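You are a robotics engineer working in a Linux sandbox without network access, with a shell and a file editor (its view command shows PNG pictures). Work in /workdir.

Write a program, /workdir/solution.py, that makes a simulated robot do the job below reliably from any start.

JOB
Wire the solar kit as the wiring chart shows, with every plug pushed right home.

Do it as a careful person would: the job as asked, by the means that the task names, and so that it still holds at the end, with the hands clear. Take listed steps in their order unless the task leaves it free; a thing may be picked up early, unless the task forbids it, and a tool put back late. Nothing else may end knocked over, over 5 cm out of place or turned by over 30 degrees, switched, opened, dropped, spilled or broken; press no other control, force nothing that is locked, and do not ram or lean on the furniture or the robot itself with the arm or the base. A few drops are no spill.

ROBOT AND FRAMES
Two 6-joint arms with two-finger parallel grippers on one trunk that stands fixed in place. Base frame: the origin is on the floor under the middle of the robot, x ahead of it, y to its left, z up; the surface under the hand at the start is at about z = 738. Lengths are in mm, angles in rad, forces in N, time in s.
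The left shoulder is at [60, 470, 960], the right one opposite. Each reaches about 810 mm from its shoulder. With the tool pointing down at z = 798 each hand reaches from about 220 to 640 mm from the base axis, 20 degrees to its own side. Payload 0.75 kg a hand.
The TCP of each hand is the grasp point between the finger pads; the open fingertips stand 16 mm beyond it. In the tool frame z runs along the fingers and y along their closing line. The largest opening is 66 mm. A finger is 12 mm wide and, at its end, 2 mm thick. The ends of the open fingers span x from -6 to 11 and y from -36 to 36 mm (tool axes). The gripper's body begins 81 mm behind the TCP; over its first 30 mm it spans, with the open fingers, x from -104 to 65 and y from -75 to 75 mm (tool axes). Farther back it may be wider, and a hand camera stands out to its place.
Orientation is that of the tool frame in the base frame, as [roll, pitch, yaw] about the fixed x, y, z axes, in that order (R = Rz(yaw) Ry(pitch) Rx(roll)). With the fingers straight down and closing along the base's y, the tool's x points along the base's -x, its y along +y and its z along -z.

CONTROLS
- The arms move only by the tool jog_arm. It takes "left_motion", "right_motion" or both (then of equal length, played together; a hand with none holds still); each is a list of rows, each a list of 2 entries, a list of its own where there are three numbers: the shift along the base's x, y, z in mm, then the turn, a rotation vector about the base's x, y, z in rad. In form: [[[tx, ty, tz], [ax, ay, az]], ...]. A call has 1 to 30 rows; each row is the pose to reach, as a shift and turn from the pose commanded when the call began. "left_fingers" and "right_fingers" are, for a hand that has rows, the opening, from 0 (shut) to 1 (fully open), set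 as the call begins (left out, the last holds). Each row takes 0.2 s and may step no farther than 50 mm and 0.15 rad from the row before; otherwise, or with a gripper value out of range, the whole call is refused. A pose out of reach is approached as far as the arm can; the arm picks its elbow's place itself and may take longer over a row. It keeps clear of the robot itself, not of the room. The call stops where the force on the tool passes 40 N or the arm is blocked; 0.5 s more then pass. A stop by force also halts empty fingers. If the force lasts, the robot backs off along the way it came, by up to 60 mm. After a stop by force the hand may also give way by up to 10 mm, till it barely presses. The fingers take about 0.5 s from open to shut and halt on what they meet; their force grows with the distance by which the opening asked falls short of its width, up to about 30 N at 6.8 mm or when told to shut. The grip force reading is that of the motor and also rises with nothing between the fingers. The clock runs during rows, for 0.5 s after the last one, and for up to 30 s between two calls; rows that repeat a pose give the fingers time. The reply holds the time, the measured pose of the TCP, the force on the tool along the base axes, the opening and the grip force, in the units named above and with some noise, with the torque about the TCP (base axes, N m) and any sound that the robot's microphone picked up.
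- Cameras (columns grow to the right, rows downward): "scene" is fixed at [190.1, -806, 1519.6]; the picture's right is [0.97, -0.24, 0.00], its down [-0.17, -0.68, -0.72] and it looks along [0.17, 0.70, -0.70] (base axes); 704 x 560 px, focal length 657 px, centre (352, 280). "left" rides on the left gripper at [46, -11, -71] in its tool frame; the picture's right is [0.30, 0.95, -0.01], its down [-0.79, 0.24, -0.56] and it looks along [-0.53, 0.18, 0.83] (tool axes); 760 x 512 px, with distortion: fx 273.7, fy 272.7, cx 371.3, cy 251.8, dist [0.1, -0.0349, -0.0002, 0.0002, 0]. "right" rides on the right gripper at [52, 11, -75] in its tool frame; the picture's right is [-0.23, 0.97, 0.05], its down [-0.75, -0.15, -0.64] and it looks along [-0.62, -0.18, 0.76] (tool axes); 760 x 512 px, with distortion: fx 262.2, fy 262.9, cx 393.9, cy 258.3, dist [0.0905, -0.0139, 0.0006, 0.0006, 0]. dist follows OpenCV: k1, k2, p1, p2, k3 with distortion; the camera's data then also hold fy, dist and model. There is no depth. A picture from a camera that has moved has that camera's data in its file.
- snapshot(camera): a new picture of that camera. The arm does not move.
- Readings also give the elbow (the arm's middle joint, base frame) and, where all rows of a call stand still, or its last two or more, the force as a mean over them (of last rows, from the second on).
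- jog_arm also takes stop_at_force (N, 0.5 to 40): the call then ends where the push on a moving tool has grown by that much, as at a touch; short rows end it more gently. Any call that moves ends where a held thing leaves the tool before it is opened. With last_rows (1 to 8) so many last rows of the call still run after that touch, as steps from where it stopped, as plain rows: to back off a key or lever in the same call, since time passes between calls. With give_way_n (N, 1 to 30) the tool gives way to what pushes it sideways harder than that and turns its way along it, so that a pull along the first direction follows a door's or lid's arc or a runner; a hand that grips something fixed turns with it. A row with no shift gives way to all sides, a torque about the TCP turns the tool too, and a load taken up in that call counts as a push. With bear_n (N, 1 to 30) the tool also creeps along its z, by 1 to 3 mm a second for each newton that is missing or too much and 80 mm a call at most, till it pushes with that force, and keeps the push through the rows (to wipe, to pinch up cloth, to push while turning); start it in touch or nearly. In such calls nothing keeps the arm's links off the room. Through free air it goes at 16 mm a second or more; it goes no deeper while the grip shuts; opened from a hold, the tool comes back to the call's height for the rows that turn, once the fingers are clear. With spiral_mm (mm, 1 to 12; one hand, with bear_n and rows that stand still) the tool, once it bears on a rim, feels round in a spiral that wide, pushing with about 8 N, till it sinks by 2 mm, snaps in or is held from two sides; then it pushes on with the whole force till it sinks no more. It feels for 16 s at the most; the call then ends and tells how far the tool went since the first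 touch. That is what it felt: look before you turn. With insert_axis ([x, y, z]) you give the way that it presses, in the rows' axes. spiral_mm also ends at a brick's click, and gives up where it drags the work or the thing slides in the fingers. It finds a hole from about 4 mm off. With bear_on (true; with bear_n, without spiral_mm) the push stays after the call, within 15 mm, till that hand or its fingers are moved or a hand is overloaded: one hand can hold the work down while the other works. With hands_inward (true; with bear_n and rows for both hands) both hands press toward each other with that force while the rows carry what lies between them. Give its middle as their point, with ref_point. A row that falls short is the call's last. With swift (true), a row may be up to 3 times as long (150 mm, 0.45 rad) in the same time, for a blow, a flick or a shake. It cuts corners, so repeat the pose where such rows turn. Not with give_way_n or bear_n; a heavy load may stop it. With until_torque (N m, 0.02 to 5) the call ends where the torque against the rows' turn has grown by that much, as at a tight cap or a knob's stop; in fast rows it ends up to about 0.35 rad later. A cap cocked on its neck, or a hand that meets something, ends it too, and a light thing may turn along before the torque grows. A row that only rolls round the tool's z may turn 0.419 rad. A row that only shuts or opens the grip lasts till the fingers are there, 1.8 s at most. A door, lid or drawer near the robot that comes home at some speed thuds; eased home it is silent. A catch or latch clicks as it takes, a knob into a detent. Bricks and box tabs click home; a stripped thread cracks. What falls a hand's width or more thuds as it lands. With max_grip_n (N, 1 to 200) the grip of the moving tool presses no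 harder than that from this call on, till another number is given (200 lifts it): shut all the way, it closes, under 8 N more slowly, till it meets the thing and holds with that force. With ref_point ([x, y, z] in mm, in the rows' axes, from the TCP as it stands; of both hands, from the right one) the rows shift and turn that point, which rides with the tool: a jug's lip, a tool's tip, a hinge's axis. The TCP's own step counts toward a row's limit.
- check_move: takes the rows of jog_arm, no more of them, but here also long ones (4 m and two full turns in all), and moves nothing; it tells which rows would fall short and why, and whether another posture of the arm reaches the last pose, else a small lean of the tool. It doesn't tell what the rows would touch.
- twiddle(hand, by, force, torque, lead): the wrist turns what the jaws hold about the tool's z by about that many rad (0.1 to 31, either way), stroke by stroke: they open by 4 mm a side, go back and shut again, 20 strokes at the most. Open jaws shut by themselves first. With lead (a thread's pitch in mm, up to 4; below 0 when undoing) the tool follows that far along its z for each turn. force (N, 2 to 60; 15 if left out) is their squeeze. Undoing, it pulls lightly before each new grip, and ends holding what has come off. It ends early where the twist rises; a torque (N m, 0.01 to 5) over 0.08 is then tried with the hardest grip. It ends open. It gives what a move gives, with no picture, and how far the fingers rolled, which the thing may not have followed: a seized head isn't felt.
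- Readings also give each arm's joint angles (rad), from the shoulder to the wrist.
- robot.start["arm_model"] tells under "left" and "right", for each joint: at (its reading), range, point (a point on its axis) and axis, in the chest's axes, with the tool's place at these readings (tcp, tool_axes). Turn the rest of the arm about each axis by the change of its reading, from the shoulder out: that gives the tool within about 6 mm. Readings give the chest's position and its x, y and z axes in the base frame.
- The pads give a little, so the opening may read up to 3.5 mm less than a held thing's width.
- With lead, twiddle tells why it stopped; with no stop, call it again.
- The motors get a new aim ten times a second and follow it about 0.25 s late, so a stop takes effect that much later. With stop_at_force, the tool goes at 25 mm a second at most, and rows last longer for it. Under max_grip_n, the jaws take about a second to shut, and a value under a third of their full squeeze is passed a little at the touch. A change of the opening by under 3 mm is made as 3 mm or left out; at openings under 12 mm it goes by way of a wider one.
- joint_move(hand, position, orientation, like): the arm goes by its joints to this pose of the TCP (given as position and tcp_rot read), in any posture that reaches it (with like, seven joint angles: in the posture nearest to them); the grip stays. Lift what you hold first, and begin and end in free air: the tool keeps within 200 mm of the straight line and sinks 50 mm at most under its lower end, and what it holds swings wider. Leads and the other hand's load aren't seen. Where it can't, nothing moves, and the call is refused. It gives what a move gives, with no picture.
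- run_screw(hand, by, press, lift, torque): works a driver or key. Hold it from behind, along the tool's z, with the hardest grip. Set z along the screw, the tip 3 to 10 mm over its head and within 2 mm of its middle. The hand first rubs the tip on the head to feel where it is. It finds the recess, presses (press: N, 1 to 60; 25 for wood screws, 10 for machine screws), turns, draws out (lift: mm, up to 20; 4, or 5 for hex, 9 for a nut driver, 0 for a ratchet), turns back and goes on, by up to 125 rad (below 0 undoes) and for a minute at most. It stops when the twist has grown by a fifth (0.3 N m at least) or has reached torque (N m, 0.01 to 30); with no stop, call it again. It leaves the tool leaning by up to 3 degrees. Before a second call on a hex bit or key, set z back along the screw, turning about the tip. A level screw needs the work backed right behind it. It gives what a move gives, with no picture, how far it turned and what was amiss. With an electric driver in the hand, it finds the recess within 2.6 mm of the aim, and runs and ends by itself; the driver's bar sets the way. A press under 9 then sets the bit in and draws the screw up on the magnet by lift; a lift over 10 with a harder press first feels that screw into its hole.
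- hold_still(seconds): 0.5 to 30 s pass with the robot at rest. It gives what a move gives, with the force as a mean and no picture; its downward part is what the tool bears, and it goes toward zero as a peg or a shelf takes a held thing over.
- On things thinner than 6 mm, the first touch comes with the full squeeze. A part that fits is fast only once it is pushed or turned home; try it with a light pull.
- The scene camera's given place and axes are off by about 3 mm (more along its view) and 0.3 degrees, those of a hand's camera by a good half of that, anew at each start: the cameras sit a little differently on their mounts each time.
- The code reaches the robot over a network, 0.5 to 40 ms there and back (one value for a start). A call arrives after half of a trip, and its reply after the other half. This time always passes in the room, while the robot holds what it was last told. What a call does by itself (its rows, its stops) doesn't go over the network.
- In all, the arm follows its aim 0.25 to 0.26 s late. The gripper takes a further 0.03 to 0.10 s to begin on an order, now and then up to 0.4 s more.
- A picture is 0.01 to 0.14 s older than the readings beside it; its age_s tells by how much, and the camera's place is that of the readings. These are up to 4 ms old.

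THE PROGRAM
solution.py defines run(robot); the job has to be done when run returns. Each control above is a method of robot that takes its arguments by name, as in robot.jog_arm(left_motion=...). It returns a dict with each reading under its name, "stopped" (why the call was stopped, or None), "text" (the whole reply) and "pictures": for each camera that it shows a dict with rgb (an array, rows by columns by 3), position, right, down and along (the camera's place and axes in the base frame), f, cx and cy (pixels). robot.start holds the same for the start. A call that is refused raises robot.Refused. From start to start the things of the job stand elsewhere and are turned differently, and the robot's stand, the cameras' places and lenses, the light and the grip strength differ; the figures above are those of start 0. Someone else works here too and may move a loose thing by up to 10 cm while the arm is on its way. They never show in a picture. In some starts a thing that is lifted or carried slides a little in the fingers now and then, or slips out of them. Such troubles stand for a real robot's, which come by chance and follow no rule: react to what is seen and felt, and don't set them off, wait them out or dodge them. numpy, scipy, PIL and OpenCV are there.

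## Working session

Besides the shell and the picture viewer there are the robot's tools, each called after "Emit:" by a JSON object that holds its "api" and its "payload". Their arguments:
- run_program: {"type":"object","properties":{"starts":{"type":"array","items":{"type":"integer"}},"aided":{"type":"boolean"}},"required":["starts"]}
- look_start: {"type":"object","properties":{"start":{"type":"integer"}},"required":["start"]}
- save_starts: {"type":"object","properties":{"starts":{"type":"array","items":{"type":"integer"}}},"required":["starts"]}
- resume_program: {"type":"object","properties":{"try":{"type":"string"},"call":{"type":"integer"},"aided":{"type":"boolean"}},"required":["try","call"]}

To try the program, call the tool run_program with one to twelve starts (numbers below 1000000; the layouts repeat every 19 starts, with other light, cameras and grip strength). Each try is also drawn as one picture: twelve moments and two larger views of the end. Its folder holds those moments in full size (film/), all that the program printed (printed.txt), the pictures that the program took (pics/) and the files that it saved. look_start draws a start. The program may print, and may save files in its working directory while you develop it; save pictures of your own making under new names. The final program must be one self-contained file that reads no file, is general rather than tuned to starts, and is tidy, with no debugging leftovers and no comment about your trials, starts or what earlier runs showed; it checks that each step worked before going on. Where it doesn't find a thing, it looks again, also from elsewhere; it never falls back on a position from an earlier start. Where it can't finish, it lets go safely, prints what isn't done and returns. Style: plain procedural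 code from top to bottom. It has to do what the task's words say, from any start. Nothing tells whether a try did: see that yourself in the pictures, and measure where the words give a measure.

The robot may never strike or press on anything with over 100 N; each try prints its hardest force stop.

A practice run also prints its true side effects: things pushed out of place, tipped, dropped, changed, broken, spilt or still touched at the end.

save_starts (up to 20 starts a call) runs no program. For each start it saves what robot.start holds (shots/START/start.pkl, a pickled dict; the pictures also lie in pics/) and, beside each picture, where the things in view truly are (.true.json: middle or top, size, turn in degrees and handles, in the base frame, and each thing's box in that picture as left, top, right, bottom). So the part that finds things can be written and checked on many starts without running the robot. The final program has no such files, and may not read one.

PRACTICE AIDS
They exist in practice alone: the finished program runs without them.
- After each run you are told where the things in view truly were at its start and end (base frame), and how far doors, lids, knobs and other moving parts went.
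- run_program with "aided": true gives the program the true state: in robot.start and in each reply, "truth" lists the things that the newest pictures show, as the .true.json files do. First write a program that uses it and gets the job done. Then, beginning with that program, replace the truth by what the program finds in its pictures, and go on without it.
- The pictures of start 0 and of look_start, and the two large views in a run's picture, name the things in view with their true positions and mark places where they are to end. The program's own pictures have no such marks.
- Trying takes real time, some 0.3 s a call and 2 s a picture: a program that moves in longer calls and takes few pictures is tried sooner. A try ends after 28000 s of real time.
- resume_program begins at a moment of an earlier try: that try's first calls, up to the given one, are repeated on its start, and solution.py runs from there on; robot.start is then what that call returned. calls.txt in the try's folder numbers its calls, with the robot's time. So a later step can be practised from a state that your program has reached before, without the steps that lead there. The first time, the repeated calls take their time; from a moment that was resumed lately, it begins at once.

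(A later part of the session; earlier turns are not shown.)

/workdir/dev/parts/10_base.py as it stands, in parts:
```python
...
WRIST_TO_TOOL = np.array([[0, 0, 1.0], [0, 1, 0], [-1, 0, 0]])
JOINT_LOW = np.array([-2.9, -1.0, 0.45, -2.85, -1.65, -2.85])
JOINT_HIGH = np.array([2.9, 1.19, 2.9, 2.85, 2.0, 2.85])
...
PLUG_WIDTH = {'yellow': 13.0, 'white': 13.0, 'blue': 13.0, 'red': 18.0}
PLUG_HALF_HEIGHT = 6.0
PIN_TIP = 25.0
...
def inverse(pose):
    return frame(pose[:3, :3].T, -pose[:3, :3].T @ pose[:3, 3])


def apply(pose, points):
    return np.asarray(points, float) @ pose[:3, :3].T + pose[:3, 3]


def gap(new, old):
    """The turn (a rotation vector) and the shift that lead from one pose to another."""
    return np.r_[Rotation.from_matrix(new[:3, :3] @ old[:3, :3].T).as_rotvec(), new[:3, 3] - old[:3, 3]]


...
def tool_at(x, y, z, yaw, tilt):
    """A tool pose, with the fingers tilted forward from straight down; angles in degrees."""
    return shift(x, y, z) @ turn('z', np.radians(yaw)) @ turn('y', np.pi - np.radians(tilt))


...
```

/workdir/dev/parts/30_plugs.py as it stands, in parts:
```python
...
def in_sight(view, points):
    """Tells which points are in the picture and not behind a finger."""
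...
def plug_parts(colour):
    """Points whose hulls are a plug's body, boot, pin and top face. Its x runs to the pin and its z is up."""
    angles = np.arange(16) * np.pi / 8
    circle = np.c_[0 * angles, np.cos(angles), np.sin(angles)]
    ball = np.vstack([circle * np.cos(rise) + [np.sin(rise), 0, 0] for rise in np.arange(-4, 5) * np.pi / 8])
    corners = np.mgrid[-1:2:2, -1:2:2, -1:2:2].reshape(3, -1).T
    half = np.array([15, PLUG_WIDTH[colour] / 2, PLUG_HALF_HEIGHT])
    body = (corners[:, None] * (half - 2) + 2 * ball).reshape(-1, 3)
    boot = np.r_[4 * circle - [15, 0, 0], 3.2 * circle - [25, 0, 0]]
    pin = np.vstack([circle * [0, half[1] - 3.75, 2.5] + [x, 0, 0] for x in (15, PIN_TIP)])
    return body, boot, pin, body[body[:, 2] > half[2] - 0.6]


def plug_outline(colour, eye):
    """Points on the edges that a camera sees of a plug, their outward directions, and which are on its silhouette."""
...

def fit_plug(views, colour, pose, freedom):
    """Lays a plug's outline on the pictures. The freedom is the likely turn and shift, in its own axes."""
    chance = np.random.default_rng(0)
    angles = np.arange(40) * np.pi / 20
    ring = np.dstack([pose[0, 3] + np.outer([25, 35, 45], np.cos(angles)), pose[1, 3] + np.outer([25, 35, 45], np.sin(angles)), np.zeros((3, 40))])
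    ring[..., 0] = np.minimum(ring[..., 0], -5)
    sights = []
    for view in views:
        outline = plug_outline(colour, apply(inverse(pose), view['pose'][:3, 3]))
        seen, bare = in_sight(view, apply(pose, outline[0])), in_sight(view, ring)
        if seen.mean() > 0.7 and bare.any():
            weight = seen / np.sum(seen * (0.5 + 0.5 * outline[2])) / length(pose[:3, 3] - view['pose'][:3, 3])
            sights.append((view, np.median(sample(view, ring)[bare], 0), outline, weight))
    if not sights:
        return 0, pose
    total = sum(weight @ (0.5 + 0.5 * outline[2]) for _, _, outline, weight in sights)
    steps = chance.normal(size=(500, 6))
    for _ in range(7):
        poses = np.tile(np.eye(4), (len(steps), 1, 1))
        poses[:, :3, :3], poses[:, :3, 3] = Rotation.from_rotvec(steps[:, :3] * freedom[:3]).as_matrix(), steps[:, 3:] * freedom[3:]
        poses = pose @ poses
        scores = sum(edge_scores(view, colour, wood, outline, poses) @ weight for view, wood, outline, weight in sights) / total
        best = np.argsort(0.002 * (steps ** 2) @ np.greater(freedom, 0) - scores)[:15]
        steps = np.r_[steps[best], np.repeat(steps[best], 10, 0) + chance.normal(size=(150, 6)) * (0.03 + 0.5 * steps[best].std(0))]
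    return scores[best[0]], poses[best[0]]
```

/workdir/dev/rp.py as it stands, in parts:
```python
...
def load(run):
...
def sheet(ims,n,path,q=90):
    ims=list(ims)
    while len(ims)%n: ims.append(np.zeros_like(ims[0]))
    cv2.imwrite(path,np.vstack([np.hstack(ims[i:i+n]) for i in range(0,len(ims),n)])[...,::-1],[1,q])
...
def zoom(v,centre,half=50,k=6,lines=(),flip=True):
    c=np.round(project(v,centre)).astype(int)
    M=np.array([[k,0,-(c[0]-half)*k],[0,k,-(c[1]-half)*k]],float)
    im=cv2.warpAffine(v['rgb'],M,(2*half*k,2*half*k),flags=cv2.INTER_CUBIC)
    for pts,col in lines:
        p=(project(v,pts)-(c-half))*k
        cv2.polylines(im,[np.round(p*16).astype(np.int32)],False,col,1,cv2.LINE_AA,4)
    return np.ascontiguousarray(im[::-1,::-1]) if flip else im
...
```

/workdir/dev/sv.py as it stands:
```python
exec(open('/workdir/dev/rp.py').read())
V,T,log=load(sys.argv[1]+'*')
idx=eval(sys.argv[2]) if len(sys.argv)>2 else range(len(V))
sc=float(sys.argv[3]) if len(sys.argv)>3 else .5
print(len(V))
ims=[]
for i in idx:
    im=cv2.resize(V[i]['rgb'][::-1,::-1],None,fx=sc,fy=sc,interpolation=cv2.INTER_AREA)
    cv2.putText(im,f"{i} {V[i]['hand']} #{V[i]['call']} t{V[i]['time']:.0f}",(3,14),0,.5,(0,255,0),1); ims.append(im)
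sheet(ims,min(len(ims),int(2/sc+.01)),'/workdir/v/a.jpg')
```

View /workdir/start0/pics/000_scene.png

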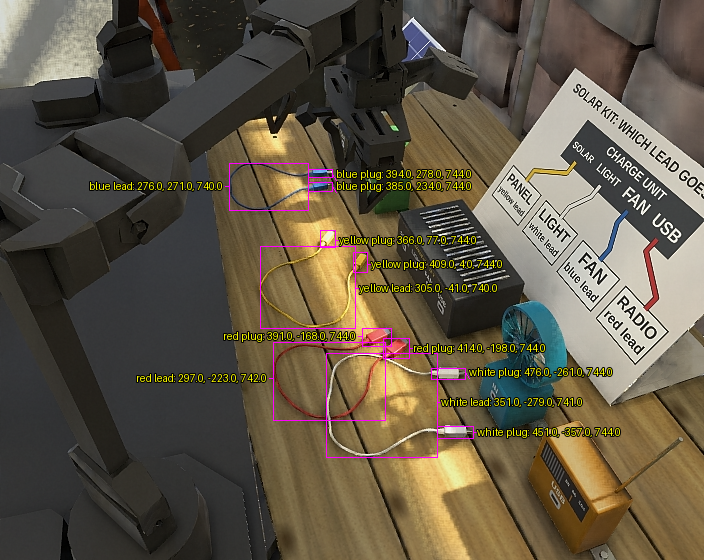

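```bash
cd /workdir && ls runs runs/010_start0 runs/010_start0/film && cat runs/010_start0/printed.txt | head -60 && cat dev/t14.py && ls v
```

```text
runs:
003_start0
004_start0
005_start0
005_start2
005_start9
006_start0
006_start2
007_start0
007_start2
008_start0
008_start10
008_start13
008_start18
008_start2
008_start7
009_start1
009_start11
009_start12
009_start14
009_start16
009_start17
009_start3
009_start4
009_start5
009_start6
009_start8
009_start9
010_start0
011_start0
012_start0
013_start0
014_start0
015_start0

runs/010_start0:
calls.txt
film
film.png
log.pkl
pics
printed.txt
solution.py
state.pkl

runs/010_start0/film:
00_0s.png
01_5s.png
02_16s.png
03_22s.png
04_51s.png
05_64s.png
06_72s.png
07_83s.png
08_89s.png
09_95s.png
10_106s.png
11_110s.png
above t 80.8 pos [ -39.78 -258.61  111.46] F [-1.49 -2.28  0.41] T [-0.05, 0.04, -0.02] w 33.9 0.0 lead [  1.26  -6.55 -15.39  -4.24  -4.7    3.3 ] None
   settle [-2.98  3.09  4.96 -1.43  0.12 -1.66]
      lead [ -0.5   -5.87 -11.28 -10.67  -3.63   6.12] change [ 1.77  2.15  3.72 -4.67 -1.63  2.12]
   settle [-3.79  6.94  3.1  -1.84 -0.85 -0.68]
      lead [ 3.87 -7.98  2.22 -4.05 -4.87 -4.06] change [  0.07  -2.12   4.72   6.61  -1.24 -10.18]
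   settle [-2.87 -0.07 -1.78  0.59 -0.79  0.21]
      lead [  2.53 -30.97   0.38  -0.09  -2.07  -8.1 ] change [-1.34  0.61 -1.84  2.41  2.79 -4.04]
   settle [-0.39 -0.07 -1.84  0.54 -0.36 -0.09]
      lead [ -4.95  -7.87 -15.87   1.33   1.86  -9.35] change [-1.15  1.14 -1.87  1.42  0.86 -1.25]
   settle [-0.41 -0.09 -1.85  0.22 -0.56 -0.08]
      lead [ -6.    -7.47 -16.16   1.57   2.6   -9.09] change [-1.05  0.4  -0.29  0.24  0.74  0.27]
   settle [-0.36 -0.1  -1.81 -0.52  0.22  0.03]
      lead [ -4.22  -7.6  -15.84   3.41   4.85  -7.98] change [ 1.78 -0.14  0.32  1.84  2.25  1.11]
   settle [ 1.06 -0.9   7.43  0.57  0.79  0.85]
      lead [ 3.08 -9.96 -2.01 -0.6   0.27 -0.09] change [-0.72 -2.36  0.49 -4.01 -4.57 -3.09]
   settle [ 2.27  2.08  0.52 -0.43 -0.08 -0.06]
   settle [ 0.72  1.08 -2.06 -0.88 -1.01 -1.01]
      lead [ -5.72  -7.84 -11.18 -10.52  -3.02  11.33] change [-0.92  0.72  3.82 -4.52 -1.02  7.33]
   settle [-6.59 12.16 -2.46 -1.44 -1.37 -0.92]
      lead [ -6.67  -8.04  -3.9   15.19  -2.08 -16.49] change [ -0.95  -0.2   -1.4   25.7    0.94 -27.82]
   settle [-0.76 -2.66 -2.01 -0.53 -0.82  0.1 ]
      lead [ -6.32  -8.92 -10.11   8.32   3.42  -7.19] change [ 0.35 -0.87  3.89 -6.86  2.42  9.31]
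   settle [-1.47  5.22 -0.17 -1.74 -0.69 -1.39]
      lead [  4.3  -32.73   1.33  -2.28   2.21   1.65] change [ 0.5   0.66  3.83  2.72 -1.2  -1.35]
   settle [ 0.86  1.12  0.02  0.13  0.21 -0.1 ]
at t 91.6 pos [ -38.89 -256.52   18.4 ] F [0.04 0.39 0.7 ] T [0.0, -0.03, -0.04] w 33.9 0.1 lead [ 3.99 -9.29  0.15  0.35 -2.17 -4.66] None
shut t 93.2 pos [ -39.29 -253.35   18.24] F [ 0.95 -0.1   4.89] T [0.02, -0.01, 0.02] w 11.9 30.1 lead [-0.02 -9.36  0.57  5.76  4.27 -6.8 ] None
up t 94.6 pos [ -38.97 -256.1    78.45] F [ 0.3   1.38 -1.2 ] T [0.04, 0.04, 0.04] w 11.9 30.3 lead [ -4.97 -29.87  -4.12  -5.98   2.28   4.2 ] None
   settle [-3.27  1.96  3.66 -0.2  -0.17 -0.85]
      lead [ -5.17  -8.08 -14.84   0.18  -3.03  -8.83] change [-0.37  1.18  0.16  1.68 -1.03 -5.83]
   settle [-0.5   0.19 -4.77  0.01 -0.89 -0.39]
      lead [ -5.51  -7.62 -14.18  -0.16  -0.43  -4.9 ] change [-0.34  0.47  0.66 -0.33  2.6   3.93]
   settle [ 3.43 -0.32  0.52 -0.01  0.8   0.76]
      lead [-5.11 -8.86 -3.08 -4.   -0.71  3.36] change [ 0.4  -1.24 -0.58  1.   -1.71  0.36]
   settle [-0.44 -1.12  4.15  0.21 -0.13  0.04]
pre t 100.9 pos [-40.21 -63.42  52.26] F [ 0.51  0.47 -2.8 ] T [-0.03, 0.02, -0.04] w 11.9 30.3 lead [  2.96 -36.63 -11.7   -6.51  -4.45   3.19] None
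push 3 t 101.7 pos [-38.53 -60.5   55.48] F [-2.86 -2.76 -1.78] T [-0.03, -0.02, 0.0] w 11.9 30.2 lead [ -1.84 -30.87 -10.13 -11.7   -5.45   4.64] None
push 6 t 102.4 pos [-38.44 -59.39  56.09] F [-4.69 -3.11 -0.86] T [-0.05, 0.05, -0.06] w 11.9 29.5 lead [ -7.22 -25.75 -18.06  -8.31  -4.28  -1.97] None
push 9 t 103.2 pos [-38.39 -57.49  57.01] F [-7.99 -3.14  0.38] T [-0.07, 0.03, -0.12] w 11.9 29.7 lead [-13.5  -21.58 -22.19  -9.7   -5.44  -5.52] None
push 12 t 104.0 pos [-38.41 -55.7   57.95] F [-9.57 -5.22  0.58] T [-0.07, 0.06, -0.12] w 11.9 29.6 lead [-19.25 -16.54 -27.52 -11.99  -5.    -8.13] None
push 15 t 104.8 pos [-38.28 -52.88  57.59] F [-13.13  -6.02   1.62] T [-0.08, 0.06, -0.11] w 11.9 29.8 lead [-25.82 -16.85 -26.79 -17.14  -5.99  -5.02] None
push 18 t 105.5 pos [-38.3  -50.25  57.11] F [-14.01  -6.85   1.73] T [-0.03, 0.1, -0.16] w 11.9 30.8 lead [-32.55 -16.8  -27.87 -19.16  -6.42  -5.23] None
push 21 t 106.3 pos [-38.29 -49.03  56.53] F [-16.56  -7.55   2.55] T [-0.08, 0.1, -0.17] w 11.9 29.6 lead [-38.16 -15.18 -32.55 -19.09  -7.87  -8.05] None
push 24 t 107.1 pos [-38.21 -46.71  55.86] F [-18.09  -7.92   3.07] T [-0.03, 0.09, -0.13] w 11.9 29.7 lead [-44.12 -15.45 -32.69 -24.89  -9.42  -5.94] None
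push 27 t 107.8 pos [-38.19 -43.87  54.59] F [-20.36  -8.63   3.29] T [-0.03, 0.12, -0.19] w 11.9 29.9 lead [-50.99 -17.32 -33.69 -23.13  -8.48  -9.38] None
push 30 t 108.6 pos [-38.07 -42.27  53.91] F [-21.82  -9.31   3.21] T [-0.06, 0.14, -0.17] w 11.9 30.0 lead [-56.07 -16.39 -36.25 -27.68  -9.59  -6.67] None
push 34 t 109.4 pos [-37.96 -39.48  52.74] F [-24.35  -8.4    3.74] T [-0.11, 0.13, -0.18] w 11.9 30.5 lead [-63.78 -16.36 -39.59 -28.67  -9.49  -9.57] None
push 38 t 110.1 pos [-37.59 -37.36  50.57] F [-25.97  -9.87   4.55] T [-0.09, 0.11, -0.18] w 11.9 30.1 lead [-70.4  -18.11 -42.82 -29.46  -9.65 -11.1 ] None
exec(open('/workdir/dev/rp.py').read())
GT={}
for r in SURVEYS:
    V,T,log=load(r); t0=time.time()
    grid,maps=table_maps(V[:16],(-150,-50),(340,1240)); line=r[4:]+' '; GT[r]=[]
    for c in LEADS:
        tr=[state['work']@shift(*t['centre'])@turn('z',np.radians(t['yaw']+90)) for t in T if t['name']==c+' plug']
        for s,P in plug_guesses(grid,maps[c],c,4):
            f,Q=fit_plug(V,c,P,[0,0,.12,2.5,2,0]); f2,Q2=fit_plug(V,c,P@turn('z',np.pi),[0,0,.12,2.5,2,0])
            e=min((gap(Q,t) for t in tr),key=lambda e:length(e[3:]))
            if length(e[3:])<12: line+=f'{c[0]} {s:.2f}/{f:.2f}/{f2:.2f} ({e[3]:.0f} {e[4]:.0f} {np.degrees(e[2]):.0f}) '; GT[r].append((c,Q))
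            else: line+=f'[FALSE {c[0]} {s:.2f}/{f:.2f} {Q[0,3]:.0f}] '
    print(line,'%.1fs'%(time.time()-t0),{tuple(t['size']) for t in T if 'plug' in t['name']}-{(13,12,50),(18,12,49)})
pickle.dump(GT,open('/workdir/dev/gt.pkl','wb'))
a.jpg
b.jpg
ortho.jpg
scene_a.jpg
scene_b.jpg
scene_c.jpg
```

```bash
cd /workdir && rm -f v/a.jpg && python3 dev/sv.py 010 "[0,1,2,3,4,5]" 1.0 && python3 -c "
import cv2; print(cv2.imread('/workdir/v/ortho.jpg').shape)"
```

```text
19
(2100, 1950, 3)
```

View /workdir/v/a.jpg

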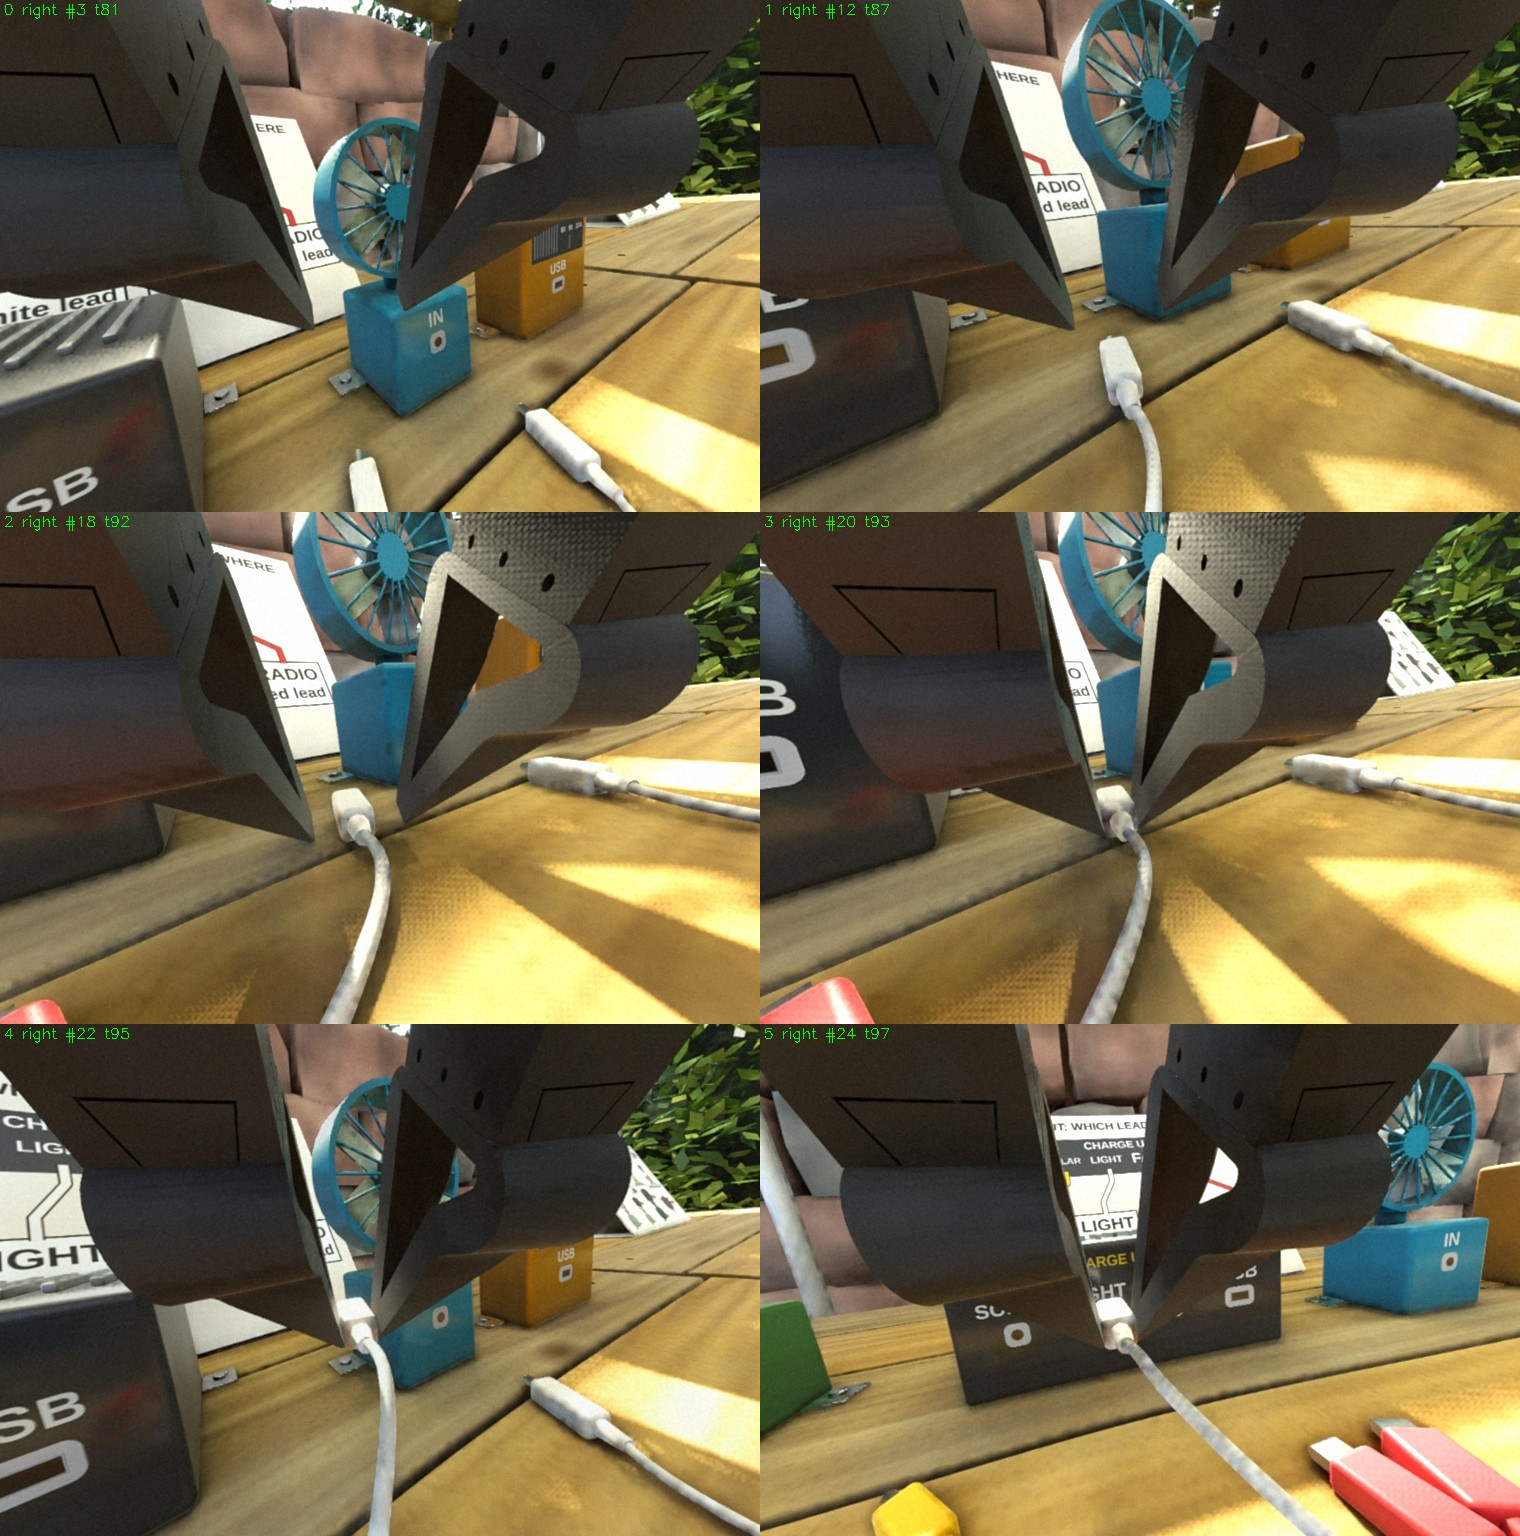

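View /workdir/v/ortho.jpg

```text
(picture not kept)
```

```bash
cd /workdir && python3 - <<'E'
import re
p='dev/parts/10_base.py'; s=open(p).read()
s=s.replace("PLUG_HALF_HEIGHT = 6.0","PLUG_HALF_HEIGHT = 5.7")
s=s.replace("JOINT_LOW = np.array([-2.9, -1.0, 0.45,","JOINT_LOW = np.array([-2.9, -1.15, 0.55,")
open(p,'w').write(s)
p='dev/parts/30_plugs.py'; s=open(p).read()
s=s.replace("np.r_[4 * circle - [15, 0, 0], 3.2 * circle - [25, 0, 0]]","np.r_[3.85 * circle - [15, 0, 0], 2.9 * circle - [25, 0, 0]]")
s=s.replace("[0, half[1] - 3.75, 2.5]","[0, 5.7 if colour == 'red' else 2, 2]")
s=s.replace("def fit_plug(views, colour, pose, freedom):","def fit_plug(views, colour, pose, freedom, held=False):")
s=s.replace("seen, bare = in_sight(view, apply(pose, outline[0])), in_sight(view, ring)","seen, bare = in_sight(view, apply(pose, outline[0])) | held, in_sight(view, ring)")
open(p,'w').write(s)
E
cat > dev/t19.py <<'E'
exec(open('/workdir/dev/rp.py').read())
V,T,log=load('010*')
hold=inverse(tool_at(-8,0,12.3,0,40)); ims=[]
for i in (3,4,5,6,7,10,14,18):
    v=V[i]; P=v['tool']@hold
    f,Q=fit_plug([v],'white',P,[.03,.1,.03,3,1.5,2.5],True)
    e=gap(inverse(P)@Q,np.eye(4)); print(i,'%.2f'%f,np.degrees(e[:3]),e[3:],apply(inverse(P)@Q,[25,0,0]))
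    o=plug_outline('white',apply(inverse(Q),v['pose'][:3,3]))
    ims.append(zoom(v,Q[:3,3],40,5,[(apply(Q,[p,p+.3*n]),(255,0,255)) for p,n in zip(o[0],o[1])]))
sheet(ims,4,'/workdir/v/a.jpg')
E
rm -f v/a.jpg; python3 dev/t19.py
```

```text
3 0.71 [ 1.25  0.76 -0.63] [1.09 0.88 0.71] [26.09  0.61  0.38]
4 0.66 [ 0.62 -0.04  0.52] [1.05 0.98 0.53] [26.04  1.21  0.55]
5 0.70 [-1.84  0.83 -1.1 ] [ 2.43  0.7  -0.05] [27.43  0.22 -0.4 ]
6 0.73 [-1.35  2.61 -1.22] [0.62 1.02 0.49] [25.59  0.47 -0.64]
7 0.76 [-0.58  2.05 -0.88] [1.75 0.85 0.19] [26.73  0.46 -0.7 ]
10 0.81 [0.23 0.64 0.  ] [ 3.88  0.6  -0.72] [28.88  0.6  -1.  ]
14 0.74 [-0.59  1.03 -0.83] [ 2.8   0.78 -0.39] [27.79  0.41 -0.83]
18 0.73 [-0.25  0.98 -0.95] [1.19 0.79 0.52] [26.18  0.37  0.09]
```

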